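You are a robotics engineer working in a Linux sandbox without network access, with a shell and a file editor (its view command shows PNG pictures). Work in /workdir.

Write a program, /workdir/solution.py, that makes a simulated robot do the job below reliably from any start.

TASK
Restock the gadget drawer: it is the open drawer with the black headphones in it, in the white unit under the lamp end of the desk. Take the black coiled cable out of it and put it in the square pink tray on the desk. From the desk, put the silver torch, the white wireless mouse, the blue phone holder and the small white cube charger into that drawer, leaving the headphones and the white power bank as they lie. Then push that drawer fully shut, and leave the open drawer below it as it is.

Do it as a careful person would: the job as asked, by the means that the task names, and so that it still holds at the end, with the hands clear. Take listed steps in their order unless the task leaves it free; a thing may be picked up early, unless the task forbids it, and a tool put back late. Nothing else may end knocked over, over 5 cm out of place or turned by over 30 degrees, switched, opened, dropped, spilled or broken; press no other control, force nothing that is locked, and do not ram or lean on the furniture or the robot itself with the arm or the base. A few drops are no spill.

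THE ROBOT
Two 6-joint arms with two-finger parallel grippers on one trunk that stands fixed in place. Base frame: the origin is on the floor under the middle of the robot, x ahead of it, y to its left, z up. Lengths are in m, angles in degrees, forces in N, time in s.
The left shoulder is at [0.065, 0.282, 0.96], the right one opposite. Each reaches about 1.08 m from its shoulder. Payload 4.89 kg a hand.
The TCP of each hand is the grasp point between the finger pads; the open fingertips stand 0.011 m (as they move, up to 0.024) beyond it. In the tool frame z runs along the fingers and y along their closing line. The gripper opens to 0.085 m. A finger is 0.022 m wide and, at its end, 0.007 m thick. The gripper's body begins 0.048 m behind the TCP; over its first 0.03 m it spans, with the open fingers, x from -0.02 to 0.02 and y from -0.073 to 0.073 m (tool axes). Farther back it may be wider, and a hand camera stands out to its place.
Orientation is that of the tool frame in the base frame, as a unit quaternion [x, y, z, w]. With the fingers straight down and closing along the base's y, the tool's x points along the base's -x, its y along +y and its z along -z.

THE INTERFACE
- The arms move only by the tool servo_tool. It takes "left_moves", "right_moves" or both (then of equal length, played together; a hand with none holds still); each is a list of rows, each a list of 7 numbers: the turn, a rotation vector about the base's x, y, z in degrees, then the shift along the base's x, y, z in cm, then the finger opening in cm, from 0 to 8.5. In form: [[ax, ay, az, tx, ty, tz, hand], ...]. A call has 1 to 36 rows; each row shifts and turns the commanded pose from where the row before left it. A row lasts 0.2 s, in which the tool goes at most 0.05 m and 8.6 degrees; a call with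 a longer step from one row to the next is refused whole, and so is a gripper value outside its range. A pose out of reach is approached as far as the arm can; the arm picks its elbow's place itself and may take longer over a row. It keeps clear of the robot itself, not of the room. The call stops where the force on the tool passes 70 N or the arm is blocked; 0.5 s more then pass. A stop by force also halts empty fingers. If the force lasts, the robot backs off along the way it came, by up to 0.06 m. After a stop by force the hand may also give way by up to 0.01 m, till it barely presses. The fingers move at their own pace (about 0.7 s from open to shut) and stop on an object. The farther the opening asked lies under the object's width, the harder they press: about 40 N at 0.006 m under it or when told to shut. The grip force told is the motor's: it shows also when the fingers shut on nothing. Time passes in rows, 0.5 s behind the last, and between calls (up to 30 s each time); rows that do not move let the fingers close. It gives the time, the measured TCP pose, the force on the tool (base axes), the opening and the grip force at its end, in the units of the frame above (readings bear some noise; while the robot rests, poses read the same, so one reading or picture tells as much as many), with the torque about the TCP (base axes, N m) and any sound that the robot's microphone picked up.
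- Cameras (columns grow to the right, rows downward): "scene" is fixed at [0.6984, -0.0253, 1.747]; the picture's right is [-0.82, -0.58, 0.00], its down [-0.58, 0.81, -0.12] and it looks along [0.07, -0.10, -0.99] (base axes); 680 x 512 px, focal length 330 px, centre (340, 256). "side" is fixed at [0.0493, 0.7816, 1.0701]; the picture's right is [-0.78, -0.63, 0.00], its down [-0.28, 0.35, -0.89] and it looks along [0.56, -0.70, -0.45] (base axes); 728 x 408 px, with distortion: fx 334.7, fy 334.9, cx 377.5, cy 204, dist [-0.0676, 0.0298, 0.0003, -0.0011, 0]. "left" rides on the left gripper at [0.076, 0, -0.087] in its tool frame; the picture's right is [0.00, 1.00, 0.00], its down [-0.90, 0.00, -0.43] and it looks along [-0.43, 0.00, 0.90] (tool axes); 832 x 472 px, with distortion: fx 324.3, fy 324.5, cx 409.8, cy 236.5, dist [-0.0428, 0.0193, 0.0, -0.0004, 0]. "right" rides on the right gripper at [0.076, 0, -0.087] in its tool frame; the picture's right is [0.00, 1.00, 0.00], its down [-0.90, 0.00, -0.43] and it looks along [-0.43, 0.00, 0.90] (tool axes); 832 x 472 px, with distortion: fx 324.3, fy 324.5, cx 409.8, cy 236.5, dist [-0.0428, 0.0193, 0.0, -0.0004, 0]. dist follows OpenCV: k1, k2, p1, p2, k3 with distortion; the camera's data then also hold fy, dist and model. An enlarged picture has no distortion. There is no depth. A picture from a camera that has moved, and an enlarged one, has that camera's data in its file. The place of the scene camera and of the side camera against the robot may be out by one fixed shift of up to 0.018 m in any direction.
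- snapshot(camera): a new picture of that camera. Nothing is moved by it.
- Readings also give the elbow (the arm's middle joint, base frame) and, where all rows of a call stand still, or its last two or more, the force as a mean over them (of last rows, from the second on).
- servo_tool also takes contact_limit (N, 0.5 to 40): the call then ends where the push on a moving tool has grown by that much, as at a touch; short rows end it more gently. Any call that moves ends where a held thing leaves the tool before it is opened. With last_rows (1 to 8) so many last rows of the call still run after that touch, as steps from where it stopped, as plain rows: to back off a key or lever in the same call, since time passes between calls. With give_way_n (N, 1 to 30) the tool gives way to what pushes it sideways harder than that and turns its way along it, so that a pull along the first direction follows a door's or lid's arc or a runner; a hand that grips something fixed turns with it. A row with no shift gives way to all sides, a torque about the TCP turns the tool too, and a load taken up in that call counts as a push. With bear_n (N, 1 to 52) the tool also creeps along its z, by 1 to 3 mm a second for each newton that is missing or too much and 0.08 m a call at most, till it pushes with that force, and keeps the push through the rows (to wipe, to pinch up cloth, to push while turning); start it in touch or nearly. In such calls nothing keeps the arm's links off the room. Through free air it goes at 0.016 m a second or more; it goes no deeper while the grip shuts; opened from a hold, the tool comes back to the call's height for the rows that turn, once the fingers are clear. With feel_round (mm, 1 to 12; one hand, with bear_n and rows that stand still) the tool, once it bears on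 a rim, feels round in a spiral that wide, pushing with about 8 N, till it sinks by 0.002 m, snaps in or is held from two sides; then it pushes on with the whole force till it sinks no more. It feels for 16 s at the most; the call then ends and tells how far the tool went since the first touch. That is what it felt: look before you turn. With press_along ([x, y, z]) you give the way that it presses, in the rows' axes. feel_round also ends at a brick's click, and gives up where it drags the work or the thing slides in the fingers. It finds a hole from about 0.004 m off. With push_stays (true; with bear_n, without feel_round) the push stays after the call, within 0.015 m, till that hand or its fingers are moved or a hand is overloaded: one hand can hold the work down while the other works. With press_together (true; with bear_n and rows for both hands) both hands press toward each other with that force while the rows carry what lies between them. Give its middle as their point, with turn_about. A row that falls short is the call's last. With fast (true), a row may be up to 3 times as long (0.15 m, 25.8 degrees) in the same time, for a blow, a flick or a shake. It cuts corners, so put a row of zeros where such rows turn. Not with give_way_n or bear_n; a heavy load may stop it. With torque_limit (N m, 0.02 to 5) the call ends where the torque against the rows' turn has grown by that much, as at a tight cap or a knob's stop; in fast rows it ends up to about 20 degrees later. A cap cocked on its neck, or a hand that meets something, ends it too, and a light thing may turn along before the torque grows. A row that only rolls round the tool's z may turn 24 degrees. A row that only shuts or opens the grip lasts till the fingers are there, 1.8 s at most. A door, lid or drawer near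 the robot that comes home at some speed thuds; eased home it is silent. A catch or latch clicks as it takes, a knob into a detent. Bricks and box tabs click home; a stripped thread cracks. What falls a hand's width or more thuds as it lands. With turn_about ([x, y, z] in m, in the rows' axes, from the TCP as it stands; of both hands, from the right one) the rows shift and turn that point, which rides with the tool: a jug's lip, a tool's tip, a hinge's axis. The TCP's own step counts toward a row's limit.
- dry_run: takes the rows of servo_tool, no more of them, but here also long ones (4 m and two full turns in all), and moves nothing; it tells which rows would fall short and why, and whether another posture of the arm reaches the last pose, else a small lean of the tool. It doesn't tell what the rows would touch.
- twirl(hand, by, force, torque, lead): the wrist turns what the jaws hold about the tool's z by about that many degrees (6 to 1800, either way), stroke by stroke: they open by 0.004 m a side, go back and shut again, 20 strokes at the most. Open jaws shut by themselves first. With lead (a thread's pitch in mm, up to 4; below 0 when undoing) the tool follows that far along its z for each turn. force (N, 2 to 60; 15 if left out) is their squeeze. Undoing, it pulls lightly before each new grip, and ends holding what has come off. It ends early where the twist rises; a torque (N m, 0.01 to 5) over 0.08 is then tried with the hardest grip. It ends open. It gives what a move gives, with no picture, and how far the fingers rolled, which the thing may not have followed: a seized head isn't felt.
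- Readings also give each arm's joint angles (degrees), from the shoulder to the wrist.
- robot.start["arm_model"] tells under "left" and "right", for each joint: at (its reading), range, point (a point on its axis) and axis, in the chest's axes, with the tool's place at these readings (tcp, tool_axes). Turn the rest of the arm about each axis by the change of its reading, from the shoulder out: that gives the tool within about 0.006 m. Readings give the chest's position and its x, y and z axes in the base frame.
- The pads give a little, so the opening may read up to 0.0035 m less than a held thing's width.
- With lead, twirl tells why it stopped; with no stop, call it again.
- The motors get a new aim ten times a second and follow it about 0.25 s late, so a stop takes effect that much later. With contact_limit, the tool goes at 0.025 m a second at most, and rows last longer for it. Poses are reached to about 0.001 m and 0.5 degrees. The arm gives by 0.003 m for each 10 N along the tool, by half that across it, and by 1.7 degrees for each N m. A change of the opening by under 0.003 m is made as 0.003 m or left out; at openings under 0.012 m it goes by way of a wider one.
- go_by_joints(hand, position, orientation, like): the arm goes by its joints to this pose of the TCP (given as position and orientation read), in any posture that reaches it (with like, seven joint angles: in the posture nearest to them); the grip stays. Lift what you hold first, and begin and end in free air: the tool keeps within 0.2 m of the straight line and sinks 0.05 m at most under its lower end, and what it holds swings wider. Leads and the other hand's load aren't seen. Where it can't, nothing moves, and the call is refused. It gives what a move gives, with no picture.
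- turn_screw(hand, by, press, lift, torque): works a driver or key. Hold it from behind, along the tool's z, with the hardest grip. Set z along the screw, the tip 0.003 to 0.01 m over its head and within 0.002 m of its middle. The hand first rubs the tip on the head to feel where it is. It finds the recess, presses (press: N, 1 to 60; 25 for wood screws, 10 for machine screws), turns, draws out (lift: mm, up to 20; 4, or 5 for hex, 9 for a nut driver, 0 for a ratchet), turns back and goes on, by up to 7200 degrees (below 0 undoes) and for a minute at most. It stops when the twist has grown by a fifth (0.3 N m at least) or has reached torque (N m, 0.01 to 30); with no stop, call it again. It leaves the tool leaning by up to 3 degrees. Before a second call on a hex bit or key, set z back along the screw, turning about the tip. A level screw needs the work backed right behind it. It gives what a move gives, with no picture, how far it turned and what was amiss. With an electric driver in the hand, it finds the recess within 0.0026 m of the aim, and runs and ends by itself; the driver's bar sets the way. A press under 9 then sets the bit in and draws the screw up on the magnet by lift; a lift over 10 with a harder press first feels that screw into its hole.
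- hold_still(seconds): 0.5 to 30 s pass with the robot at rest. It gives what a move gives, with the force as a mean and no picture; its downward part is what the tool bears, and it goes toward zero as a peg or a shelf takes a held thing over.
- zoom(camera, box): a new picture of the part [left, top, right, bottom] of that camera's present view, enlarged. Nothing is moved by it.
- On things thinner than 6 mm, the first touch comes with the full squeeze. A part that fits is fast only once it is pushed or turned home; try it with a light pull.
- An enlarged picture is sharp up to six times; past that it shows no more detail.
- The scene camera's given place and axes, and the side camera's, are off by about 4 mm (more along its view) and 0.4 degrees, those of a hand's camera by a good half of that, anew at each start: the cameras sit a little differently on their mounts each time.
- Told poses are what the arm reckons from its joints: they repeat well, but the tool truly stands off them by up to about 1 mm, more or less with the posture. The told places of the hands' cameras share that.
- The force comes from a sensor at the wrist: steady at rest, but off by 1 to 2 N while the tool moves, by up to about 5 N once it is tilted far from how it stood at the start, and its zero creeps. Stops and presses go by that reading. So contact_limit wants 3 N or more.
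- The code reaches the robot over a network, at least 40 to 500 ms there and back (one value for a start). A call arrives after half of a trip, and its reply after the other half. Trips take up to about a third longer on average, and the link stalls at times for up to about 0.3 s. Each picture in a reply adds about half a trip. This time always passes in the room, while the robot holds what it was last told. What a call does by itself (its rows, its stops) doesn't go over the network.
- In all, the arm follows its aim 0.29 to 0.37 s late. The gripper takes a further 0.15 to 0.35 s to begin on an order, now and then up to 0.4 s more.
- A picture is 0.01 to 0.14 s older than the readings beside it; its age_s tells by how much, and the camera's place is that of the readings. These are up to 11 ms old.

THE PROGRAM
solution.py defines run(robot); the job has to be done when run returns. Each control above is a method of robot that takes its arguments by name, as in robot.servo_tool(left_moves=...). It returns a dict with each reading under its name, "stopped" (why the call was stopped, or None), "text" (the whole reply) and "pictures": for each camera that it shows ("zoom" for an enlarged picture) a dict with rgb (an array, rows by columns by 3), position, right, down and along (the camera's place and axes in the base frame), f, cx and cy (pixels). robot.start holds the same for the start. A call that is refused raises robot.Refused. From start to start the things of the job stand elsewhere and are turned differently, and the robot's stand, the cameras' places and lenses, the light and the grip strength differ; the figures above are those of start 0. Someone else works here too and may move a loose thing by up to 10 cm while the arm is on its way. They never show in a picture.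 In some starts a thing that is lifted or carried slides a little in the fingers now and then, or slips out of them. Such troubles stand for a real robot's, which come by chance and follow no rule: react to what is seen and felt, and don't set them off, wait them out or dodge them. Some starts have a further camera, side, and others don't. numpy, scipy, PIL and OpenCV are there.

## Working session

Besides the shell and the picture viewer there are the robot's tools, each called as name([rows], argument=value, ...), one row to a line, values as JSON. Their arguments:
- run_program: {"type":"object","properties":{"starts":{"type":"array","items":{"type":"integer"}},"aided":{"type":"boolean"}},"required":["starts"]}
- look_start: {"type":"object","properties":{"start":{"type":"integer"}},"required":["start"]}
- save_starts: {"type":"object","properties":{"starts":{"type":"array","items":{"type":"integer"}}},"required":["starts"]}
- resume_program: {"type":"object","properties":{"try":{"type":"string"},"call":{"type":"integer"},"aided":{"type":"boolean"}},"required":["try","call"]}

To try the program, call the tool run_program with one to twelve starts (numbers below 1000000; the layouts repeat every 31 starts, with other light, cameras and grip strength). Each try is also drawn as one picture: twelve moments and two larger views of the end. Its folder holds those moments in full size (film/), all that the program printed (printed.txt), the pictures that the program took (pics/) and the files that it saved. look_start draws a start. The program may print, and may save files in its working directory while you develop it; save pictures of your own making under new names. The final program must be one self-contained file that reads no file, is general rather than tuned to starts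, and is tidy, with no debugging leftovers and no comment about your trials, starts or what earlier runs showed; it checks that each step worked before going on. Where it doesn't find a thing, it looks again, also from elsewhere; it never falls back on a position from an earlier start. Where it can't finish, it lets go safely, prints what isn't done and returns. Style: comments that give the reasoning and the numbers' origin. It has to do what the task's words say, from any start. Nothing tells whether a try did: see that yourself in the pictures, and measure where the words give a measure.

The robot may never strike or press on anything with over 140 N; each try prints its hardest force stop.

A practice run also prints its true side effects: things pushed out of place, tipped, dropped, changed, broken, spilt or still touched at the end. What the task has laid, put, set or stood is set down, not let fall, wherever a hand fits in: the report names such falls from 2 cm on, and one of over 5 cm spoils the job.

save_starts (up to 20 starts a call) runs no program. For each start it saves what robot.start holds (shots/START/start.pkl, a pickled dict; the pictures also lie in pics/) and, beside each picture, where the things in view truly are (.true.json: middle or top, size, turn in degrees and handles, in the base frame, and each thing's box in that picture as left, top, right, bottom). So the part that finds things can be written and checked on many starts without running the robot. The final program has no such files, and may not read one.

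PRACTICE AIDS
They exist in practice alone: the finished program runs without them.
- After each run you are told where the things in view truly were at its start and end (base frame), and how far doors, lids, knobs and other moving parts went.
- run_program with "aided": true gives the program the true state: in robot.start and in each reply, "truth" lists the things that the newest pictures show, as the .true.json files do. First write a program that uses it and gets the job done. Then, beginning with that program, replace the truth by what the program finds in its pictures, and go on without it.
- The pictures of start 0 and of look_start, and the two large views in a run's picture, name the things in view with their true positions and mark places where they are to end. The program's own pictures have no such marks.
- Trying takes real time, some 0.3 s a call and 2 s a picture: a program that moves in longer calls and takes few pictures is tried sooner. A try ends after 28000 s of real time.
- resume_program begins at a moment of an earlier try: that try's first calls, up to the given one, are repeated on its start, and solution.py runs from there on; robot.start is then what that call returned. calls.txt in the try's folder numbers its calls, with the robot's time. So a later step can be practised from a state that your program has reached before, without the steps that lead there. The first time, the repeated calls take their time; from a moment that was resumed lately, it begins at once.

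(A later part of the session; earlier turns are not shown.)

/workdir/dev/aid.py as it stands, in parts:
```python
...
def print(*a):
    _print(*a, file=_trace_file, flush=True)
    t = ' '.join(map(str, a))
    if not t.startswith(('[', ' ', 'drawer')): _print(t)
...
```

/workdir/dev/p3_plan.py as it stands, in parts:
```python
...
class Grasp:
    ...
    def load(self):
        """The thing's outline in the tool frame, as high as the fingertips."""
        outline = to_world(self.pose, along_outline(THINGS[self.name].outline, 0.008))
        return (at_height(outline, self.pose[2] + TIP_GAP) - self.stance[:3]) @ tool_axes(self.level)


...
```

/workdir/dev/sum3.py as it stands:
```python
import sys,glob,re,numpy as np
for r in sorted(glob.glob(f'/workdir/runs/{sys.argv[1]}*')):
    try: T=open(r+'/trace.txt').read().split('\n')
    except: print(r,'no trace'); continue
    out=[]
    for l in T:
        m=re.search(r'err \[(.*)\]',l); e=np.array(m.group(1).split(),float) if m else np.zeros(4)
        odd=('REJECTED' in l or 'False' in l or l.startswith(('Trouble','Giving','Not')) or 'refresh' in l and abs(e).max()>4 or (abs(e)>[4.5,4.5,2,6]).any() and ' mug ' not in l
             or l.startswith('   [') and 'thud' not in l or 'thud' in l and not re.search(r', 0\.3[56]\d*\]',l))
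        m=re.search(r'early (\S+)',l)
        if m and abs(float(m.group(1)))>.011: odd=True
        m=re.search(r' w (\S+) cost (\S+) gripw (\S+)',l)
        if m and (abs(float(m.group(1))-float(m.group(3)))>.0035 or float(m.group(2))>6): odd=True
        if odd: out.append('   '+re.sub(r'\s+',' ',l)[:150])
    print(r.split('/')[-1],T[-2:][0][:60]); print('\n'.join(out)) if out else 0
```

run_program(starts=[84,92,64,65,66,67,68,69,70,71], aided=true)

```text
start 84: the program ran to its end; ended at 411 s after 185 calls; force stops 0; side effects: none; picture: runs/021_start84/film.png
truly, at the start (base frame, m): coiled cable middle [0.479, 0.346, 0.294], turned -160.0 degrees; pink tray top [0.875, -0.07, 0.737], turned -90.0 degrees; torch middle [0.83, -0.413, 0.756], turned -111.0 degrees; inside of the left unit middle drawer top [0.625, 0.25, 0.287], turned -90.0 degrees; white wireless mouse middle [0.787, -0.236, 0.751], turned 109.0 degrees; blue phone holder middle [0.782, 0.051, 0.745], turned -41.0 degrees; small white charger middle [0.986, -0.1, 0.747], turned -106.0 degrees; left unit middle drawer middle [0.608, 0.25, 0.331], slid to 0.41 (shut 0.0, open 0.42); sticky notes middle [0.84, 0.33, 0.739], turned -82.0 degrees; lid middle [0.99, 0.36, 0.944], turned -90.0 degrees; water bottle middle [0.99, 0.36, 0.84], turned -90.0 degrees; marker pen middle [0.87, 0.19, 0.743], turned -20.0 degrees; wireless mouse scroll wheel middle [0.778, -0.211, 0.756], turned to 0.0 degrees (shut 0.0, open 360.0); mug middle [1.05, 0.25, 0.781], turned 50.0 degrees
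truly, at the end (base frame, m): coiled cable middle [0.866, -0.071, 0.745], turned -32.0 degrees; pink tray top [0.875, -0.07, 0.737], turned -90.0 degrees; torch middle [0.889, 0.315, 0.309], turned -1.0 degrees; white wireless mouse middle [1.024, 0.248, 0.304], turned 180.0 degrees; blue phone holder middle [0.885, 0.255, 0.298], turned 89.0 degrees; small white charger middle [0.943, 0.247, 0.3], turned 0.0 degrees; left unit middle drawer middle [1.018, 0.25, 0.331], slid to -0.0 (shut 0.0, open 0.42)
truly, parts that move: left unit middle drawer slides from 0 (shut) to 420 (open) mm: 410 at the start, -0 to 410 on the way, -0 at the end; wireless mouse scroll wheel turns from 0 (shut) to 360 (open) degrees: 0 at the start, 0 to 0 on the way, 0 at the end; tester key slides from 0 (shut) to 2 (open) mm: -0 at the start, -0 to -0 on the way, -0 at the end; battery charger switch slides from 0 (shut) to 12 (open) mm: 0 at the start, 0 to 0 on the way, 0 at the end; left unit second drawer slides from 0 (shut) to 420 (open) mm: 401.3 at the start, 401.3 to 401.3 on the way, 401.3 at the end; lavalier microphone box lid turns from 0 (shut) to 170 (open) degrees: -0 at the start, -0 to -0 on the way, -0 at the end; waste bin bail turns from 0 (shut) to 120 (open) degrees: -0 at the start, -0 to -0 on the way, -0 at the end; left unit top drawer slides from 0 (shut) to 420 (open) mm: 0 at the start, 0 to 0 on the way, 0 at the end
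The drawer is restocked and shut.

start 92: the program ran to its end; ended at 525 s after 267 calls; force stops 0; side effects: none; picture: runs/021_start92/film.png
truly, at the start (base frame, m): coiled cable middle [0.549, 0.288, 0.294], turned 96.0 degrees; pink tray top [0.875, -0.07, 0.737], turned -90.0 degrees; torch middle [0.809, -0.371, 0.756], turned 172.0 degrees; inside of the left unit middle drawer top [0.625, 0.25, 0.287], turned -90.0 degrees; white wireless mouse middle [0.897, -0.264, 0.751], turned -140.0 degrees; blue phone holder middle [0.812, 0.045, 0.745], turned -64.0 degrees; small white charger middle [0.989, -0.151, 0.747], turned -149.0 degrees; left unit middle drawer middle [0.608, 0.25, 0.331], slid to 0.41 (shut 0.0, open 0.42); wireless mouse scroll wheel middle [0.876, -0.282, 0.756], turned to 0.0 degrees (shut 0.0, open 360.0); sticky notes middle [0.84, 0.33, 0.739], turned -82.0 degrees; pink tray middle [0.875, -0.07, 0.749], turned -90.0 degrees; lid middle [0.99, 0.36, 0.944], turned -90.0 degrees; marker pen middle [0.87, 0.19, 0.743], turned -20.0 degrees; water bottle middle [0.99, 0.36, 0.84], turned -90.0 degrees
truly, at the end (base frame, m): coiled cable middle [0.867, -0.067, 0.745], turned -29.0 degrees; pink tray top [0.875, -0.07, 0.737], turned -90.0 degrees; torch middle [0.889, 0.317, 0.309], turned -179.0 degrees; white wireless mouse middle [0.994, 0.25, 0.304], turned -180.0 degrees; blue phone holder middle [0.886, 0.255, 0.298], turned -89.0 degrees; small white charger middle [0.994, 0.177, 0.3], turned 180.0 degrees; left unit middle drawer middle [1.018, 0.25, 0.331], slid to -0.0 (shut 0.0, open 0.42)
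truly, parts that move: left unit middle drawer slides from 0 (shut) to 420 (open) mm: 410 at the start, -0 to 410 on the way, -0 at the end; wireless mouse scroll wheel turns from 0 (shut) to 360 (open) degrees: 0 at the start, 0 to 0.3 on the way, 0.3 at the end; tester key slides from 0 (shut) to 2 (open) mm: -0 at the start, -0 to -0 on the way, -0 at the end; battery charger switch slides from 0 (shut) to 12 (open) mm: 0 at the start, 0 to 0 on the way, 0 at the end; left unit second drawer slides from 0 (shut) to 420 (open) mm: 401.3 at the start, 401.3 to 401.3 on the way, 401.3 at the end; lavalier microphone box lid turns from 0 (shut) to 170 (open) degrees: -0 at the start, -0 to -0 on the way, -0 at the end; left unit fourth drawer slides from 0 (shut) to 420 (open) mm: 0 at the start, 0 to 0 on the way, 0 at the end; waste bin bail turns from 0 (shut) to 120 (open) degrees: -0 at the start, -0 to -0 on the way, -0 at the end
Trouble: the silver torch slipped out of the fingers
Trouble: the white wireless mouse slipped out of the fingers
The drawer is restocked and shut.

start 64: the program ran to its end; ended at 374 s after 185 calls; force stops 0; side effects: none; picture: runs/021_start64/film.png
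truly, at the start (base frame, m): coiled cable middle [0.419, 0.314, 0.294], turned -140.0 degrees; pink tray top [0.775, -0.07, 0.737], turned -90.0 degrees; torch middle [0.718, -0.43, 0.756], turned -156.0 degrees; inside of the left unit middle drawer top [0.525, 0.25, 0.287], turned -90.0 degrees; white wireless mouse middle [0.715, -0.2, 0.751], turned -90.0 degrees; blue phone holder middle [0.695, 0.041, 0.745], turned -95.0 degrees; small white charger middle [0.898, -0.019, 0.747], turned 24.0 degrees; left unit middle drawer middle [0.508, 0.25, 0.331], slid to 0.41 (shut 0.0, open 0.42); wireless mouse scroll wheel middle [0.715, -0.227, 0.756], turned to 0.0 degrees (shut 0.0, open 360.0); pink tray middle [0.775, -0.07, 0.749], turned -90.0 degrees; lid middle [0.89, 0.36, 0.944], turned -90.0 degrees; sticky notes middle [0.74, 0.33, 0.739], turned -82.0 degrees; marker pen middle [0.77, 0.19, 0.743], turned -20.0 degrees; water bottle middle [0.89, 0.36, 0.84], turned -90.0 degrees
truly, at the end (base frame, m): coiled cable middle [0.779, -0.073, 0.745], turned 149.0 degrees; pink tray top [0.775, -0.07, 0.737], turned -90.0 degrees; torch middle [0.789, 0.311, 0.309], turned 0.0 degrees; white wireless mouse middle [0.909, 0.251, 0.304], turned 0.0 degrees; blue phone holder middle [0.785, 0.251, 0.298], turned 91.0 degrees; small white charger middle [0.9, 0.179, 0.3], turned -180.0 degrees; left unit middle drawer middle [0.918, 0.25, 0.331], slid to -0.0 (shut 0.0, open 0.42); sticky notes middle [0.74, 0.33, 0.739], turned -82.0 degrees
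truly, parts that move: left unit middle drawer slides from 0 (shut) to 420 (open) mm: 410 at the start, -0 to 410 on the way, -0 at the end; wireless mouse scroll wheel turns from 0 (shut) to 360 (open) degrees: 0 at the start, 0 to 0 on the way, 0 at the end; tester key slides from 0 (shut) to 2 (open) mm: -0 at the start, -0 to -0 on the way, -0 at the end; battery charger switch slides from 0 (shut) to 12 (open) mm: 0 at the start, 0 to 0 on the way, 0 at the end; left unit second drawer slides from 0 (shut) to 420 (open) mm: 401.3 at the start, 401.3 to 401.3 on the way, 401.3 at the end; waste bin bail turns from 0 (shut) to 120 (open) degrees: -0 at the start, -0 to -0 on the way, -0 at the end; left unit top drawer slides from 0 (shut) to 420 (open) mm: 0 at the start, 0 to 0 on the way, 0 at the end; left unit fourth drawer slides from 0 (shut) to 420 (open) mm: 0 at the start, 0 to 0 on the way, 0 at the end
The drawer is restocked and shut.

start 65: the program ran to its end; ended at 391 s after 187 calls; force stops 0; side effects: none; picture: runs/021_start65/film.png
truly, at the start (base frame, m): coiled cable middle [0.48, 0.39, 0.294], turned 152.0 degrees; pink tray top [0.825, -0.02, 0.737], turned -90.0 degrees; torch middle [0.766, -0.235, 0.756], turned 104.0 degrees; inside of the left unit middle drawer top [0.575, 0.3, 0.287], turned -90.0 degrees; white wireless mouse middle [0.907, -0.341, 0.751], turned -74.0 degrees; blue phone holder middle [0.733, 0.123, 0.745], turned 131.0 degrees; small white charger middle [0.94, -0.046, 0.747], turned 51.0 degrees; left unit middle drawer middle [0.558, 0.3, 0.331], slid to 0.41 (shut 0.0, open 0.42); sticky notes middle [0.79, 0.38, 0.739], turned -82.0 degrees; marker pen middle [0.82,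 0.24, 0.743], turned -20.0 degrees; pink tray middle [0.825, -0.02, 0.749], turned -90.0 degrees; lid middle [0.94, 0.41, 0.944], turned -90.0 degrees
truly, at the end (base frame, m): coiled cable middle [0.817, -0.039, 0.745], turned -7.0 degrees; pink tray top [0.824, -0.02, 0.737], turned -90.0 degrees; torch middle [0.825, 0.365, 0.309], turned 0.0 degrees; white wireless mouse middle [0.941, 0.3, 0.304], turned -1.0 degrees; blue phone holder middle [0.827, 0.306, 0.298], turned -90.0 degrees; small white charger middle [0.936, 0.228, 0.3], turned 180.0 degrees; left unit middle drawer middle [0.968, 0.3, 0.331], slid to -0.0 (shut 0.0, open 0.42)
truly, parts that move: left unit middle drawer slides from 0 (shut) to 420 (open) mm: 410 at the start, -0 to 410 on the way, -0 at the end; wireless mouse scroll wheel turns from 0 (shut) to 360 (open) degrees: 0 at the start, 0 to 0 on the way, 0 at the end; tester key slides from 0 (shut) to 2 (open) mm: -0 at the start, -0 to -0 on the way, -0 at the end; battery charger switch slides from 0 (shut) to 12 (open) mm: 0 at the start, 0 to 0 on the way, 0 at the end; left unit second drawer slides from 0 (shut) to 420 (open) mm: 401.3 at the start, 401.3 to 401.3 on the way, 401.3 at the end; waste bin bail turns from 0 (shut) to 120 (open) degrees: -0 at the start, -0 to -0 on the way, -0 at the end; left unit fourth drawer slides from 0 (shut) to 420 (open) mm: 0 at the start, 0 to 0 on the way, 0 at the end; left unit top drawer slides from 0 (shut) to 420 (open) mm: 0 at the start, 0 to 0 on the way, 0 at the end
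The drawer is restocked and shut.

start 66: the program ran to its end; ended at 378 s after 185 calls; force stops 0; side effects: none; picture: runs/021_start66/film.png
truly, at the start (base frame, m): coiled cable middle [0.521, 0.337, 0.294], turned -91.0 degrees; pink tray top [0.875, -0.07, 0.737], turned -90.0 degrees; torch middle [0.899, -0.464, 0.756], turned 129.0 degrees; inside of the left unit middle drawer top [0.625, 0.25, 0.287], turned -90.0 degrees; white wireless mouse middle [0.793, -0.297, 0.751], turned 75.0 degrees; blue phone holder middle [0.811, 0.105, 0.745], turned -123.0 degrees; small white charger middle [0.947, 0.064, 0.747], turned -171.0 degrees; left unit middle drawer middle [0.608, 0.25, 0.331], slid to 0.41 (shut 0.0, open 0.42); wireless mouse scroll wheel middle [0.8, -0.271, 0.756], turned to 0.0 degrees (shut 0.0, open 360.0); sticky notes middle [0.84, 0.33, 0.739], turned -82.0 degrees; pink tray middle [0.875, -0.07, 0.749], turned -90.0 degrees; marker pen middle [0.87, 0.19, 0.743], turned -20.0 degrees
truly, at the end (base frame, m): coiled cable middle [0.879, -0.072, 0.745], turned 150.0 degrees; pink tray top [0.875, -0.07, 0.737], turned -90.0 degrees; torch middle [0.879, 0.315, 0.309], turned 0.0 degrees; white wireless mouse middle [1.001, 0.249, 0.304], turned 1.0 degrees; blue phone holder middle [0.885, 0.256, 0.298], turned -89.0 degrees; small white charger middle [0.996, 0.178, 0.3], turned -180.0 degrees; left unit middle drawer middle [1.018, 0.25, 0.331], slid to -0.0 (shut 0.0, open 0.42)
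truly, parts that move: left unit middle drawer slides from 0 (shut) to 420 (open) mm: 410 at the start, -0 to 410 on the way, -0 at the end; wireless mouse scroll wheel turns from 0 (shut) to 360 (open) degrees: 0 at the start, 0 to 0 on the way, 0 at the end; tester key slides from 0 (shut) to 2 (open) mm: -0 at the start, -0 to -0 on the way, -0 at the end; battery charger switch slides from 0 (shut) to 12 (open) mm: 0 at the start, 0 to 0 on the way, 0 at the end; left unit top drawer slides from 0 (shut) to 420 (open) mm: 0 at the start, 0 to 0 on the way, 0 at the end; left unit second drawer slides from 0 (shut) to 420 (open) mm: 401.3 at the start, 401.3 to 401.3 on the way, 401.3 at the end; waste bin bail turns from 0 (shut) to 120 (open) degrees: -0 at the start, -0 to -0 on the way, -0 at the end; left unit fourth drawer slides from 0 (shut) to 420 (open) mm: 0 at the start, 0 to 0 on the way, 0 at the end
The drawer is restocked and shut.

start 67: the program ran to its end; ended at 358 s after 168 calls; force stops 0; side effects: none; picture: runs/021_start67/film.png
truly, at the start (base frame, m): coiled cable middle [0.418, 0.279, 0.294], turned 5.0 degrees; pink tray top [0.825, -0.12, 0.737], turned -90.0 degrees; torch middle [0.824, -0.438, 0.756], turned -38.0 degrees; inside of the left unit middle drawer top [0.575, 0.2, 0.287], turned -90.0 degrees; white wireless mouse middle [0.765, -0.25, 0.751], turned -90.0 degrees; blue phone holder middle [0.742, -0.004, 0.745], turned -151.0 degrees; small white charger middle [0.868, 0.003, 0.747], turned 166.0 degrees; left unit middle drawer middle [0.558, 0.2, 0.331], slid to 0.41 (shut 0.0, open 0.42); wireless mouse scroll wheel middle [0.765, -0.277, 0.756], turned to 0.0 degrees (shut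 0.0, open 360.0); pink tray middle [0.825, -0.12, 0.749], turned -90.0 degrees; lid middle [0.94, 0.31, 0.944], turned -90.0 degrees; sticky notes middle [0.79, 0.28, 0.739], turned -82.0 degrees; water bottle middle [0.94, 0.31, 0.84], turned -90.0 degrees; marker pen middle [0.82, 0.14, 0.743], turned -20.0 degrees; battery dish middle [1.035, -0.5, 0.74], turned -90.0 degrees
truly, at the end (base frame, m): coiled cable middle [0.83, -0.131, 0.745], turned -166.0 degrees; pink tray top [0.825, -0.12, 0.737], turned -90.0 degrees; torch middle [0.841, 0.265, 0.309], turned 0.0 degrees; white wireless mouse middle [0.958, 0.196, 0.304], turned -2.0 degrees; blue phone holder middle [0.837, 0.205, 0.298], turned -178.0 degrees; small white charger middle [0.948, 0.126, 0.3], turned 179.0 degrees; left unit middle drawer middle [0.968, 0.2, 0.331], slid to 0.0 (shut 0.0, open 0.42)
truly, parts that move: left unit middle drawer slides from 0 (shut) to 420 (open) mm: 410 at the start, -0 to 410 on the way, 0 at the end; wireless mouse scroll wheel turns from 0 (shut) to 360 (open) degrees: 0 at the start, 0 to 0 on the way, 0 at the end; tester key slides from 0 (shut) to 2 (open) mm: -0 at the start, -0 to -0 on the way, -0 at the end; battery charger switch slides from 0 (shut) to 12 (open) mm: 0 at the start, 0 to 0 on the way, 0 at the end; left unit second drawer slides from 0 (shut) to 420 (open) mm: 401.3 at the start, 401.3 to 401.3 on the way, 401.3 at the end; lavalier microphone box lid turns from 0 (shut) to 170 (open) degrees: -0 at the start, -0 to -0 on the way, -0 at the end; waste bin bail turns from 0 (shut) to 120 (open) degrees: -0 at the start, -0 to -0 on the way, -0 at the end; left unit top drawer slides from 0 (shut) to 420 (open) mm: 0 at the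 start, 0 to 0 on the way, 0 at the end
The drawer is restocked and shut.

start 68: the program ran to its end; ended at 382 s after 163 calls; force stops 0; side effects: none; picture: runs/021_start68/film.png
truly, at the start (base frame, m): coiled cable middle [0.467, 0.357, 0.294], turned 42.0 degrees; pink tray top [0.825, -0.02, 0.737], turned -90.0 degrees; torch middle [0.934, -0.193, 0.756], turned -96.0 degrees; inside of the left unit middle drawer top [0.575, 0.3, 0.287], turned -90.0 degrees; white wireless mouse middle [0.765, -0.15, 0.751], turned -90.0 degrees; blue phone holder middle [0.78, 0.141, 0.745], turned 4.0 degrees; small white charger middle [0.956, 0.095, 0.747], turned -2.0 degrees; left unit middle drawer middle [0.558, 0.3, 0.331], slid to 0.41 (shut 0.0, open 0.42); wireless mouse scroll wheel middle [0.765, -0.177, 0.756], turned to 0.0 degrees (shut 0.0, open 360.0); pink tray middle [0.825, -0.02, 0.749], turned -90.0 degrees; sticky notes middle [0.79, 0.38, 0.739], turned -82.0 degrees; lid middle [0.94, 0.41, 0.944], turned -90.0 degrees; marker pen middle [0.82, 0.24, 0.743], turned -20.0 degrees
truly, at the end (base frame, m): coiled cable middle [0.818, -0.016, 0.745], turned -31.0 degrees; pink tray top [0.825, -0.02, 0.737], turned -90.0 degrees; torch middle [0.849, 0.364, 0.309], turned 179.0 degrees; white wireless mouse middle [0.953, 0.299, 0.304], turned 0.0 degrees; blue phone holder middle [0.839, 0.304, 0.298], turned -88.0 degrees; small white charger middle [0.909, 0.407, 0.3], turned 180.0 degrees; left unit middle drawer middle [0.968, 0.3, 0.331], slid to 0.0 (shut 0.0, open 0.42)
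truly, parts that move: left unit middle drawer slides from 0 (shut) to 420 (open) mm: 410 at the start, -0 to 410 on the way, 0 at the end; wireless mouse scroll wheel turns from 0 (shut) to 360 (open) degrees: 0 at the start, 0 to 0 on the way, -0 at the end; tester key slides from 0 (shut) to 2 (open) mm: -0 at the start, -0 to -0 on the way, -0 at the end; battery charger switch slides from 0 (shut) to 12 (open) mm: 0 at the start, 0 to 0 on the way, 0 at the end; left unit second drawer slides from 0 (shut) to 420 (open) mm: 401.3 at the start, 401.3 to 401.3 on the way, 401.3 at the end; waste bin bail turns from 0 (shut) to 120 (open) degrees: -0 at the start, -0 to -0 on the way, -0 at the end; left unit top drawer slides from 0 (shut) to 420 (open) mm: 0 at the start, 0 to 0 on the way, 0 at the end; left unit fourth drawer slides from 0 (shut) to 420 (open) mm: 0 at the start, 0 to 0 on the way, 0 at the end
The drawer is restocked and shut.

start 69: the program ran to its end; ended at 366 s after 186 calls; force stops 0; side effects: none; picture: runs/021_start69/film.png
truly, at the start (base frame, m): coiled cable middle [0.462, 0.308, 0.294], turned -99.0 degrees; pink tray top [0.875, -0.07, 0.737], turned -90.0 degrees; torch middle [0.878, -0.368, 0.756], turned 140.0 degrees; inside of the left unit middle drawer top [0.625, 0.25, 0.287], turned -90.0 degrees; white wireless mouse middle [0.815, -0.2, 0.751], turned -90.0 degrees; blue phone holder middle [0.863, 0.093, 0.745], turned 109.0 degrees; small white charger middle [0.757, -0.024, 0.747], turned -23.0 degrees; left unit middle drawer middle [0.608, 0.25, 0.331], slid to 0.41 (shut 0.0, open 0.42); wireless mouse scroll wheel middle [0.815, -0.227, 0.756], turned to 0.0 degrees (shut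 0.0, open 360.0); pink tray middle [0.875, -0.07, 0.749], turned -90.0 degrees
truly, at the end (base frame, m): coiled cable middle [0.879, -0.063, 0.745], turned 156.0 degrees; pink tray top [0.875, -0.07, 0.737], turned -90.0 degrees; torch middle [0.881, 0.31, 0.309], turned 0.0 degrees; white wireless mouse middle [0.995, 0.244, 0.304], turned -2.0 degrees; blue phone holder middle [0.877, 0.25, 0.298], turned 0.0 degrees; small white charger middle [0.93, 0.363, 0.3], turned -90.0 degrees; left unit middle drawer middle [1.018, 0.25, 0.331], slid to 0.0 (shut 0.0, open 0.42)
truly, parts that move: left unit middle drawer slides from 0 (shut) to 420 (open) mm: 410 at the start, -0 to 410 on the way, 0 at the end; wireless mouse scroll wheel turns from 0 (shut) to 360 (open) degrees: 0 at the start, 0 to 0 on the way, -0 at the end; tester key slides from 0 (shut) to 2 (open) mm: -0 at the start, -0 to -0 on the way, -0 at the end; battery charger switch slides from 0 (shut) to 12 (open) mm: 0 at the start, 0 to 0 on the way, 0 at the end; left unit second drawer slides from 0 (shut) to 420 (open) mm: 401.3 at the start, 401.3 to 401.3 on the way, 401.3 at the end; waste bin bail turns from 0 (shut) to 120 (open) degrees: -0 at the start, -0 to -0 on the way, -0 at the end; left unit top drawer slides from 0 (shut) to 420 (open) mm: 0 at the start, 0 to 0 on the way, 0 at the end; left unit fourth drawer slides from 0 (shut) to 420 (open) mm: 0 at the start, 0 to 0 on the way, 0 at the end
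The drawer is restocked and shut.

start 70: the program ran to its end; ended at 405 s after 195 calls; force stops 0; side effects: none; picture: runs/021_start70/film.png
truly, at the start (base frame, m): coiled cable middle [0.435, 0.343, 0.294], turned -29.0 degrees; pink tray top [0.825, -0.07, 0.737], turned -90.0 degrees; torch middle [0.757, -0.493, 0.756], turned 151.0 degrees; inside of the left unit middle drawer top [0.575, 0.25, 0.287], turned -90.0 degrees; white wireless mouse middle [0.881, -0.32, 0.751], turned 144.0 degrees; blue phone holder middle [0.788, 0.054, 0.745], turned 87.0 degrees; small white charger middle [0.858, 0.12, 0.747], turned 89.0 degrees; left unit middle drawer middle [0.558, 0.25, 0.331], slid to 0.41 (shut 0.0, open 0.42); sticky notes middle [0.79, 0.33, 0.739], turned -82.0 degrees; lid middle [0.94, 0.36, 0.944], turned -90.0 degrees; pink tray middle [0.825, -0.07, 0.749], turned -90.0 degrees; marker pen middle [0.82, 0.19, 0.743], turned -20.0 degrees; water bottle middle [0.94, 0.36, 0.84], turned -90.0 degrees; wireless mouse scroll wheel middle [0.859, -0.304, 0.756], turned to 0.0 degrees (shut 0.0, open 360.0)
truly, at the end (base frame, m): coiled cable middle [0.832, -0.092, 0.745], turned -162.0 degrees; pink tray top [0.825, -0.07, 0.737], turned -90.0 degrees; torch middle [0.873, 0.317, 0.309], turned 180.0 degrees; white wireless mouse middle [0.952, 0.246, 0.304], turned 0.0 degrees; blue phone holder middle [0.838, 0.251, 0.298], turned 92.0 degrees; small white charger middle [0.959, 0.145, 0.3], turned -87.0 degrees; left unit middle drawer middle [0.968, 0.25, 0.331], slid to -0.0 (shut 0.0, open 0.42)
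truly, parts that move: left unit middle drawer slides from 0 (shut) to 420 (open) mm: 410 at the start, -0 to 410 on the way, -0 at the end; wireless mouse scroll wheel turns from 0 (shut) to 360 (open) degrees: 0 at the start, 0 to 0 on the way, 0 at the end; tester key slides from 0 (shut) to 2 (open) mm: -0 at the start, -0 to -0 on the way, -0 at the end; battery charger switch slides from 0 (shut) to 12 (open) mm: 0 at the start, 0 to 0 on the way, 0 at the end; left unit second drawer slides from 0 (shut) to 420 (open) mm: 401.3 at the start, 401.3 to 401.3 on the way, 401.3 at the end; waste bin bail turns from 0 (shut) to 120 (open) degrees: -0 at the start, -0 to -0 on the way, -0 at the end; lavalier microphone box lid turns from 0 (shut) to 170 (open) degrees: -0 at the start, -0 to -0 on the way, -0 at the end; left unit top drawer slides from 0 (shut) to 420 (open) mm: 0 at the start, 0 to 0 on the way, 0 at the end
The drawer is restocked and shut.

start 71: the program ran to its end; ended at 505 s after 244 calls; force stops 0; side effects: none; picture: runs/021_start71/film.png
truly, at the start (base frame, m): coiled cable middle [0.491, 0.274, 0.294], turned -108.0 degrees; pink tray top [0.875, -0.12, 0.737], turned -90.0 degrees; torch middle [0.857, -0.478, 0.756], turned -118.0 degrees; inside of the left unit middle drawer top [0.625, 0.2, 0.287], turned -90.0 degrees; white wireless mouse middle [0.899, -0.316, 0.751], turned 34.0 degrees; blue phone holder middle [0.877, 0.06, 0.745], turned -178.0 degrees; small white charger middle [0.995, -0.148, 0.747], turned -105.0 degrees; left unit middle drawer middle [0.608, 0.2, 0.331], slid to 0.41 (shut 0.0, open 0.42); sticky notes middle [0.84, 0.28, 0.739], turned -82.0 degrees; lid middle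 [0.99, 0.31, 0.944], turned -90.0 degrees; pink tray middle [0.875, -0.12, 0.749], turned -90.0 degrees
truly, at the end (base frame, m): coiled cable middle [0.877, -0.12, 0.745], turned 150.0 degrees; pink tray top [0.875, -0.12, 0.737], turned -90.0 degrees; torch middle [0.889, 0.265, 0.309], turned 179.0 degrees; white wireless mouse middle [1.002, 0.2, 0.304], turned 1.0 degrees; blue phone holder middle [0.884, 0.206, 0.298], turned 179.0 degrees; small white charger middle [0.991, 0.129, 0.3], turned 179.0 degrees; left unit middle drawer middle [1.018, 0.2, 0.331], slid to -0.0 (shut 0.0, open 0.42)
truly, parts that move: left unit middle drawer slides from 0 (shut) to 420 (open) mm: 410 at the start, -0 to 410 on the way, -0 at the end; wireless mouse scroll wheel turns from 0 (shut) to 360 (open) degrees: 0 at the start, 0 to 0 on the way, 0 at the end; tester key slides from 0 (shut) to 2 (open) mm: -0 at the start, -0 to -0 on the way, -0 at the end; battery charger switch slides from 0 (shut) to 12 (open) mm: 0 at the start, 0 to 0 on the way, 0 at the end; left unit second drawer slides from 0 (shut) to 420 (open) mm: 401.3 at the start, 401.3 to 401.3 on the way, 401.3 at the end; waste bin bail turns from 0 (shut) to 120 (open) degrees: -0 at the start, -0 to -0 on the way, -0 at the end; left unit top drawer slides from 0 (shut) to 420 (open) mm: 0 at the start, 0 to 0 on the way, 0 at the end; left unit fourth drawer slides from 0 (shut) to 420 (open) mm: 0 at the start, 0 to 0 on the way, 0 at the end
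Trouble: the silver torch is not where it was
The drawer is restocked and shut.
```

```bash
cd /workdir/dev; python3 sum3.py 021; grep -n "" ../runs/021_start71/trace.txt | cut -c1-190 | sed -n 1,70p
```

```text
021_start64 The drawer is restocked and shut.
   [140] t=264.5 take charger right stance [ 0.9 -0.031 0.764] [-66. -35. 7.] open 0.062 w 0.045 cost 11.9 gripw 0.0465
021_start65 The drawer is restocked and shut.
    note survey charger [ 0.94 -0.046 0.734 54.68 ] 0.50 REJECTED err [0.4 0.1 0. 3.7]
   [141] t=281.4 take charger right stance [ 0.936 -0.043 0.767] [ 52. 28. -14.] open 0.052 w 0.028 cost 14.3 gripw 0.0283
021_start66 The drawer is restocked and shut.
    note survey charger [ 0.946 0.064 0.734 189.474] 0.50 REJECTED err [-1. -0.5 0. 0.5]
021_start67 The drawer is restocked and shut.
021_start68 The drawer is restocked and shut.
   [136] t=297.3 take charger left stance [0.952 0.099 0.765] [ 88. -7. -14.] open 0.069 w 0.045 cost 17.8 gripw 0.0475
021_start69 The drawer is restocked and shut.
    note survey torch [ 0.88 -0.37 0.734 140.65 ] 0.45 REJECTED err [ 1.7 -1.5 0. 0.6]
021_start70 The drawer is restocked and shut.
    [47] dry: left hand would fall short: row 6, 7, 8, 9, 10, 11, 12, 13, 14, 15, 16, 17, 18, 19, 20, 21 (row 6: joint 3 at its end (1 is at the shoulder
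    [48] dry: left hand would fall short: row 6, 7, 8, 9, 10, 11, 12, 13, 14, 15, 16, 17, 18, 19, 20, 21 (row 6: joint 3 at its end (1 is at the shoulder
    [49] dry: left hand would fall short: row 6, 7, 8, 9, 10, 11, 12, 13, 14, 15, 16, 17, 18, 19, 20, 21 (row 6: joint 3 at its end (1 is at the shoulder
    [50] dry: left hand would fall short: row 6, 7, 8, 9, 10, 11, 12, 13, 14, 15, 16, 17, 18, 19, 20, 21 (row 6: joint 3 at its end (1 is at the shoulder
    [51] dry: left hand would fall short: row 7, 8, 9, 10, 13, 14, 15, 16, 17, 18, 19 (row 7: joint 3 at its end (1 is at the shoulder); short by 0.002 m
    [52] dry: left hand would fall short: row 7, 8, 9, 10, 13, 14, 15, 16, 17, 18, 19 (row 7: joint 3 at its end (1 is at the shoulder); short by 0.002 m
    [53] dry: left hand would fall short: row 7, 8, 9, 10, 13, 14, 15, 16, 17, 18, 19 (row 7: joint 3 at its end (1 is at the shoulder); short by 0.002 m
    [54] dry: left hand would fall short: row 7, 8, 9, 10, 13, 14, 15, 16, 17, 18, 19 (row 7: joint 3 at its end (1 is at the shoulder); short by 0.002 m
021_start71 The drawer is restocked and shut.
    note survey charger [ 0.995 -0.15 0.734 252.802] 0.47 REJECTED err [-0.4 -1.6 0. -2.2]
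   [62] t=124.0 still_there torch False
    note update torch [ 0.83 -0.567 0.734 244.277] 0.31 REJECTED err [-0.2 -1.7 0. 1.3]
   Trouble: the silver torch is not where it was
   [194] t=390.4 take charger right stance [ 0.984 -0.149 0.763] [-18. 35. 7.] open 0.069 w 0.045 cost 7.7 gripw 0.0456
    release charger [ 0.573 0.128 0.287 180.229] early 0.0165
021_start84 The drawer is restocked and shut.
    note survey bottle [0.985 0.355 0.734 2.865] 0.92 ok err [-4.5 -4.9 0. -0.1]
    note survey charger [ 0.985 -0.102 0.734 251.779] 0.50 REJECTED err [-0.9 -1.9 0. -2.2]
021_start92 The drawer is restocked and shut.
    note survey charger [ 0.988 -0.152 0.734 214.907] 0.37 REJECTED err [-1.5 -1. 0. 3.9]
   [62] t=118.3 still_there torch False
    note update torch [ 0.82 -0.45 0.734 192.482] 0.57 ok err [ 0.5 1. 10. 0.5]
    note update torch [ 0.821 -0.452 0.734 190.502] 0.72 ok err [ 2. -1. 10. -1.5]
    note confirm torch [ 0.834 0.129 0.734 179.34 ] 0.78 ok err [ 1. -2. 10. -1.7]
    note update torch [ 0.831 0.13 0.734 179.689] 0.64 ok err [-2. -1.5 10. -1.3]
    [99] t=188.1 left at [0.4681, 0.3159, 0.3456] F [0.3, -0.6, 0.7] w 0.0168 | stopped in row 3 (left hand): the held thing left the tool; the commanded
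   Trouble: the silver torch slipped out of the fingers
    note survey torch [ 0.469 0.316 0.287 179.322] 0.61 ok err [-2. -2.5 10. -1.7]
    note update torch [ 0.47 0.316 0.287 180.055] 0.72 ok err [-1.5 -1.5 10. -0.9]
    note confirm torch [ 0.461 0.316 0.287 180. ] 0.70 ok err [-1.5 -1.5 10. -1. ]
    [135] t=247.7 right at [0.8812, -0.2127, 0.8153] F [-0.5, -0.1, -0.2] w 0.0469 | stopped in row 5 (right hand): the held thing left the tool; the com
   Trouble: the white wireless mouse slipped out of the fingers
1:[4] t=3.8 find_furniture True
2:      note survey tray [ 0.873 -0.12   0.734  0.   ] 0.63 ok err [-2.1 -0.3  0.   0. ]
3:      note survey mug [  1.034   0.183   0.734 -12.533] 0.63 ok err [-16.4 -16.8   0.    0.5]
4:      note survey bottle [0.988 0.308 0.734 5.013] 0.93 ok err [-1.7 -2.1  0.   0. ]
5:      note survey holder [0.878 0.06  0.734 1.146] 0.82 ok err [ 0.8 -0.3  0.  -0.9]
6:      note survey mouse [ 0.899 -0.316  0.734 33.902] 0.67 ok err [ 0.1 -0.1  0.  -0.1]
7:      note survey torch [  0.855  -0.477   0.734 242.957] 0.61 ok err [-1.8  0.5  0.   1. ]
8:      note survey charger [  0.995  -0.15    0.734 252.802] 0.47 REJECTED err [-0.4 -1.6  0.  -2.2]
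9:      note inspect charger [  0.995  -0.15    0.734 253.883] 0.84 ok err [ 0.1 -1.6  0.  -1.1]
10:      note survey headphones [0.702 0.199 0.287 0.   ] 0.55 ok err [ 1.5 -0.6  0.   0. ]
11:      note survey power bank [0.47  0.12  0.287 3.313] 0.76 ok err [ 0.3 -0.5  0.   0.3]
12:      note survey cable [  0.492   0.273   0.287 251.853] 0.78 ok err [ 0.7 -0.9  0.  -0.1]
13:      note update cable [  0.49    0.272   0.287 252.675] 0.68 ok err [-1.3 -1.9  0.   0.7]
14:[42] t=82.2 still_there cable True
15:[45] t=88.6 take cable left stance [0.464 0.289 0.316] [73. 28.  0.] open 0.037 w 0.013 cost 1.6 gripw 0.014
16:      release cable [  0.877  -0.118   0.738 150.   ] early 0.0019
17:      note confirm cable [  0.874  -0.117   0.738 147.532] 0.54 ok err [-3.1  3.2  0.  -2.5]
18:      note update torch [  0.856  -0.479   0.734 242.297] 0.74 ok err [-0.8 -1.   0.   0.3]
19:[62] t=124.0 still_there torch False
20:      note update torch [  0.83   -0.567   0.734 244.277] 0.31 REJECTED err [-0.2 -1.7  0.   1.3]
21:Trouble: the silver torch is not where it was
22:      note survey torch [  0.828  -0.565   0.734 243.947] 0.72 ok err [-1.8  0.4  0.   0.9]
23:      note update torch [  0.829  -0.567   0.734 243.58 ] 0.72 ok err [-0.8 -1.6  0.   0.6]
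24:[93] t=174.9 still_there torch True
25:[96] t=183.3 take torch right stance [ 0.829 -0.567  0.76 ] [64.  0. -0.] open 0.054 w 0.03 cost 0.0 gripw 0.0296
26:      release torch [  0.837  -0.007   0.734 180.344] early -0.0001
27:      note confirm torch [  0.839  -0.007   0.734 179.684] 0.85 ok err [ 0.3 -0.   0.  -0.3]
28:      note update torch [  0.84   -0.007   0.734 180.092] 0.86 ok err [0.8 0.5 0.  0.1]
29:[112] t=214.3 still_there torch True
30:[115] t=223.6 take torch left stance [ 0.841 -0.008  0.76 ] [ 0.  0. -0.] open 0.054 w 0.03 cost 0.5 gripw 0.0296
31:      release torch [  0.471   0.266   0.287 180.229] early 0.0002
32:      note confirm torch [  0.471   0.265   0.287 179.899] 0.94 ok err [0.7 0.  0.  0.9]
33:      note update mouse [ 0.899 -0.317  0.734 34.35 ] 0.82 ok err [-0.3 -1.2  0.   0.3]
34:[132] t=260.3 still_there mouse True
35:[135] t=268.2 take mouse right stance [ 0.896 -0.32   0.756] [35. -0. -0.] open 0.084 w 0.06 cost 0.0 gripw 0.0608
36:      release mouse [  0.807   0.013   0.734 340.344] early 0.0028
37:      note confirm mouse [  0.807   0.013   0.734 340.344] 0.81 ok err [ 0.1 -0.2  0.  -0.7]
38:      note update mouse [  0.808   0.013   0.734 340.509] 0.77 ok err [ 0.7 -0.1  0.  -0.5]
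39:[151] t=297.7 still_there mouse True
40:[154] t=305.5 take mouse left stance [0.804 0.014 0.756] [-19.   0.   0.] open 0.084 w 0.06 cost 0.0 gripw 0.0612
41:      release mouse [0.585 0.2   0.287 0.229] early -0.0004
42:      note confirm mouse [ 0.585  0.2    0.287 -0.286] 0.72 ok err [-0.  -0.   0.  -0.3]
43:      note update holder [0.878 0.06  0.734 2.075] 0.83 ok err [ 0.8 -0.3  0.   0.1]
44:      note update holder [0.878 0.059 0.734 2.787] 0.79 ok err [ 0.8 -0.8  0.   0.8]
45:[171] t=338.7 still_there holder True
46:[174] t=345.8 take holder left stance [0.878 0.06  0.757] [-87.   8.   0.] open 0.083 w 0.059 cost 0.7 gripw 0.0596
47:      release holder [0.465 0.206 0.287 0.229] early 0.0001
48:      note confirm holder [ 0.465  0.206  0.287 -1.629] 0.73 ok err [-0.5 -1.   0.  -1.6]
49:      note update charger [  0.995  -0.15    0.734 251.721] 0.71 ok err [ 0.1 -1.6  0.  -3.3]
50:[191] t=383.1 still_there charger True
51:[194] t=390.4 take charger right stance [ 0.984 -0.149  0.763] [-18.  35.   7.] open 0.069 w 0.045 cost 7.7 gripw 0.0456
52:      release charger [  0.817   0.003   0.734 240.344] early 0.0007
53:      note confirm charger [  0.815   0.      0.734 234.939] 0.82 ok err [-0.3 -0.6  0.  -4.1]
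54:      note update charger [  0.815   0.001   0.734 239.772] 0.80 ok err [-0.3  0.4  0.   0.8]
55:[210] t=418.9 still_there charger True
56:[213] t=426.2 take charger left stance [ 0.81  -0.005  0.76 ] [60.  0. -0.] open 0.052 w 0.028 cost 0.0 gripw 0.0284
57:      release charger [  0.573   0.128   0.287 180.229] early 0.0165
58:      note confirm charger [  0.573   0.128   0.287 180.229] 0.89 ok err [-0.2 -0.6  0.   0.2]
59:      note confirm cable [  0.877  -0.12    0.738 150.411] 0.67 ok err [-0.1  0.2  0.   0.4]
60:   [240] t=494.7 left at [0.7253, 0.2003, 0.3599] F [-1.3, -0.3, 0.8] w 0.0 | stopped in row 35 (left hand): the force on the tool changed by as much as was asked; the comma ['heard: thud
61:[242] t=498.2 drawer_gap -0.0009999999999999835
62:[242] t=498.2 shut_drawer 
63:The drawer is restocked and shut.
```

```bash
cd /workdir/dev; cut -c1-330 ../runs/021_start70/trace.txt | sed -n 12,30p; sed -n 14,32p ../runs/021_start70/servo.txt | cut -c1-150; grep -l "joint 3" ../runs/0*/trace.txt; grep -h "dry:" ../runs/0*/trace.txt | sed 's/.*(row [0-9]*: //' | cut -c1-50 | sort | uniq -c | sort -rn | head; python3 - <<'E'
import pickle
s=pickle.load(open('/workdir/shots/0/start.pkl','rb')); m=s['arm_model']['left']; print(m['range'],m['at'])
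E
```

```text
      note update cable [  0.435   0.343   0.287 332.258] 0.74 ok err [-0.4  0.1  0.   1.3]
[39] t=67.5 still_there cable True
[42] t=74.0 take cable left stance [0.408 0.324 0.315] [-28. -14.  -0.] open 0.037 w 0.013 cost 0.6 gripw 0.0129
   [47] dry: left hand would fall short: row 6, 7, 8, 9, 10, 11, 12, 13, 14, 15, 16, 17, 18, 19, 20, 21 (row 6: joint 3 at its end (1 is at the shoulder); short by 0.001 m and 6.0 degrees; another posture of the a
   [48] dry: left hand would fall short: row 6, 7, 8, 9, 10, 11, 12, 13, 14, 15, 16, 17, 18, 19, 20, 21 (row 6: joint 3 at its end (1 is at the shoulder); short by 0.001 m and 6.0 degrees; another posture of the a
   [49] dry: left hand would fall short: row 6, 7, 8, 9, 10, 11, 12, 13, 14, 15, 16, 17, 18, 19, 20, 21 (row 6: joint 3 at its end (1 is at the shoulder); short by 0.001 m and 6.0 degrees; another posture of the a
   [50] dry: left hand would fall short: row 6, 7, 8, 9, 10, 11, 12, 13, 14, 15, 16, 17, 18, 19, 20, 21 (row 6: joint 3 at its end (1 is at the shoulder); short by 0.001 m and 6.0 degrees; another posture of the a
   [51] dry: left hand would fall short: row 7, 8, 9, 10, 13, 14, 15, 16, 17, 18, 19 (row 7: joint 3 at its end (1 is at the shoulder); short by 0.002 m and 11.0 degrees; another posture of the arm reaches the las
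   [52] dry: left hand would fall short: row 7, 8, 9, 10, 13, 14, 15, 16, 17, 18, 19 (row 7: joint 3 at its end (1 is at the shoulder); short by 0.002 m and 11.0 degrees; another posture of the arm reaches the las
   [53] dry: left hand would fall short: row 7, 8, 9, 10, 13, 14, 15, 16, 17, 18, 19 (row 7: joint 3 at its end (1 is at the shoulder); short by 0.002 m and 11.0 degrees; another posture of the arm reaches the las
   [54] dry: left hand would fall short: row 7, 8, 9, 10, 13, 14, 15, 16, 17, 18, 19 (row 7: joint 3 at its end (1 is at the shoulder); short by 0.002 m and 11.0 degrees; another posture of the arm reaches the las
      release cable [  0.83   -0.089   0.738 192.289] early 0.0001
      note confirm cable [  0.831  -0.091   0.738 198.459] 0.47 ok err [-1.3  1.1  0.   0.5]
      note update torch [  0.756  -0.492   0.734 151.793] 0.69 ok err [-0.9  1.1  0.   0.8]
[71] t=122.5 still_there torch True
[74] t=130.7 take torch right stance [ 0.756 -0.492  0.76 ] [-28.   0.  -0.] open 0.054 w 0.03 cost 0.0 gripw 0.0297
      release torch [  0.787  -0.188   0.734 160.01 ] early 0.0002
      note confirm torch [  0.789  -0.188   0.734 160.01 ] 0.73 ok err [0.1 0.6 0.  1. ]
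      note update torch [  0.789  -0.189   0.734 160.004] 0.91 ok err [-0.4  0.1  0.   1. ]
36 64.5 left [0.4339, 0.3099, 0.4314] F [0.9, -0.1, 0.2] w 0.0851 0.0 ask 8.5 rows 5 
38 67.5 left [0.4147, 0.32, 0.3479] F [0.6, 0.3, 0.1] w 0.0367 0.1 ask 3.7 rows 5 
40 70.7 left [0.4076, 0.3235, 0.3153] F [0.9, 0.4, 0.2] w 0.0364 0.1 ask 3.7 rows 10 
41 72.3 left [0.4075, 0.3235, 0.3153] F [0.8, 0.3, 0.3] w 0.0129 30.7 ask 0.0 rows 1 
42 74.0 left [0.4072, 0.3236, 0.345] F [0.7, 0.3, -0.9] w 0.0129 30.8 ask 0.0 rows 4 
44 82.5 left [0.7393, 0.0922, 0.8098] F [-0.6, 0.1, -0.9] w 0.0129 31.4 ask 0.0 rows 36 
45 85.0 left [0.8526, -0.0567, 0.8204] F [-0.3, 0.0, -0.6] w 0.0129 31.7 ask 0.0 rows 8 
56 95.8 left [0.801, -0.0598, 0.8205] F [0.1, -0.3, -0.7] w 0.0129 31.0 ask 0.0 rows 36 
57 98.7 left [0.8405, -0.0608, 0.8208] F [0.0, -0.5, -0.6] w 0.0129 30.7 ask 0.0 rows 10 
59 100.5 left [0.8368, -0.0597, 0.8058] F [0.4, -0.4, -0.2] w 0.0129 30.6 ask 0.0 rows 2 
60 103.8 left [0.8374, -0.0599, 0.7664] F [0.1, -0.6, 0.8] w 0.0129 30.7 ask 0.0 rows 13 stopped in row 13 (left hand): the force on the tool changed 
61 105.3 left [0.8374, -0.0599, 0.7664] F [0.6, -0.9, 0.0] w 0.0248 0.1 ask 2.5 rows 1 
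62 107.1 left [0.8373, -0.0599, 0.8166] F [-0.1, -0.5, -0.6] w 0.0248 0.1 ask 2.5 rows 5 
63 108.6 left [0.8185, -0.0654, 0.8944] F [0.2, -0.4, -0.6] w 0.0248 0.1 ask 2.5 rows 3 
66 116.1 left [0.4494, 0.5456, 1.0001] F [0.6, -0.3, -0.1] w 0.0248 0.2 ask 2.5 rows 26 
68 119.7 right [0.7558, -0.4915, 0.8796] F [0.0, 0.1, 0.3] w 0.0851 0.1 ask 8.5 rows 12 
70 122.5 right [0.7564, -0.4919, 0.8234] F [0.1, 0.4, 0.3] w 0.0539 0.1 ask 5.4 rows 4 
72 127.4 right [0.7563, -0.4922, 0.7597] F [-0.1, 0.3, 0.4] w 0.0539 0.0 ask 5.4 rows 18 
73 129.0 right [0.7563, -0.4922, 0.7598] F [-0.4, 0.5, 0.7] w 0.0297 30.7 ask 1.7 rows 1 
../runs/020_start53/trace.txt
../runs/021_start70/trace.txt
     10 joint 3 at its end (1 is at the shoulder); short b
[[-170.0, 170.0], [-95.0, 112.0], [0.0, 0.0], [2.0, 164.0], [-66.0, 273.0], [-170.0, 170.0], [-175.0, 175.0]] [-2.03, 23.11, 0.0, 83.88, 106.97, 89.99, -2.05]
```

```bash
cd /workdir/dev; grep -h "\[4[7]\] dry\|\[51\] dry" ../runs/021_start70/trace.txt; sed -n 43,60p ../runs/021_start70/calls.txt | cut -c1-250; cat > /tmp/a.py <<'E'
import pickle,numpy as np
np.set_printoptions(suppress=True,linewidth=200,precision=3)
L=pickle.load(open('/workdir/runs/021_start70/log.pkl','rb'))
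for l in L:
    if 36<l['n']<66: print(l['n'],l['chain'],l['stance'],l['state']['left_joint angles'], None if l['held'] is None else l['held']['pose'])
E
python3 /tmp/a.py
```

```text
   [47] dry: left hand would fall short: row 6, 7, 8, 9, 10, 11, 12, 13, 14, 15, 16, 17, 18, 19, 20, 21 (row 6: joint 3 at its end (1 is at the shoulder); short by 0.001 m and 6.0 degrees; another posture of the a
   [51] dry: left hand would fall short: row 7, 8, 9, 10, 13, 14, 15, 16, 17, 18, 19 (row 7: joint 3 at its end (1 is at the shoulder); short by 0.002 m and 11.0 degrees; another posture of the arm reaches the las
43 74.5 s dry_run
44 82.5 s servo_tool
45 85.0 s servo_tool
46 85.2 s snapshot
47 85.9 s dry_run
48 86.1 s dry_run
49 86.4 s dry_run
50 86.6 s dry_run
51 86.8 s dry_run
52 87.1 s dry_run
53 87.4 s dry_run
54 87.6 s dry_run
55 87.8 s dry_run
56 95.8 s servo_tool
57 98.7 s servo_tool
58 98.8 s snapshot
59 100.5 s servo_tool
60 103.8 s servo_tool
37 ['look_again', 'approach', 'take'] [  0.434   0.31    0.431 -27.517 -13.645  -0.269] [0.2, 74.8, 0.0, 117.3, 179.9, 96.0, -26.7] None
39 ['approach', 'take', 'g'] [  0.415   0.32    0.348 -27.845 -14.267   0.253] [-0.7, 87.5, 0.0, 109.8, 184.8, 97.0, -27.9] None
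46 ['lay', 'bring', 'work'] [  0.853  -0.057   0.82  144.34  -14.128   0.04 ] [21.8, 64.3, 0.0, 42.3, 120.3, 86.7, 166.5] [  0.435   0.343   0.287 332.258]
58 ['lay', 'bring', 'work'] [   0.841   -0.061    0.821 -165.967  -13.981    0.217] [25.5, 65.9, 0.0, 38.5, 115.4, 98.7, -141.3] [  0.824  -0.069   0.792 502.633]
64 ['release', '_rel', 'lay'] [   0.819   -0.065    0.894 -162.139  -14.077    0.002] [26.7, 60.1, 0.0, 38.6, 108.8, 99.8, -136.3] None
```

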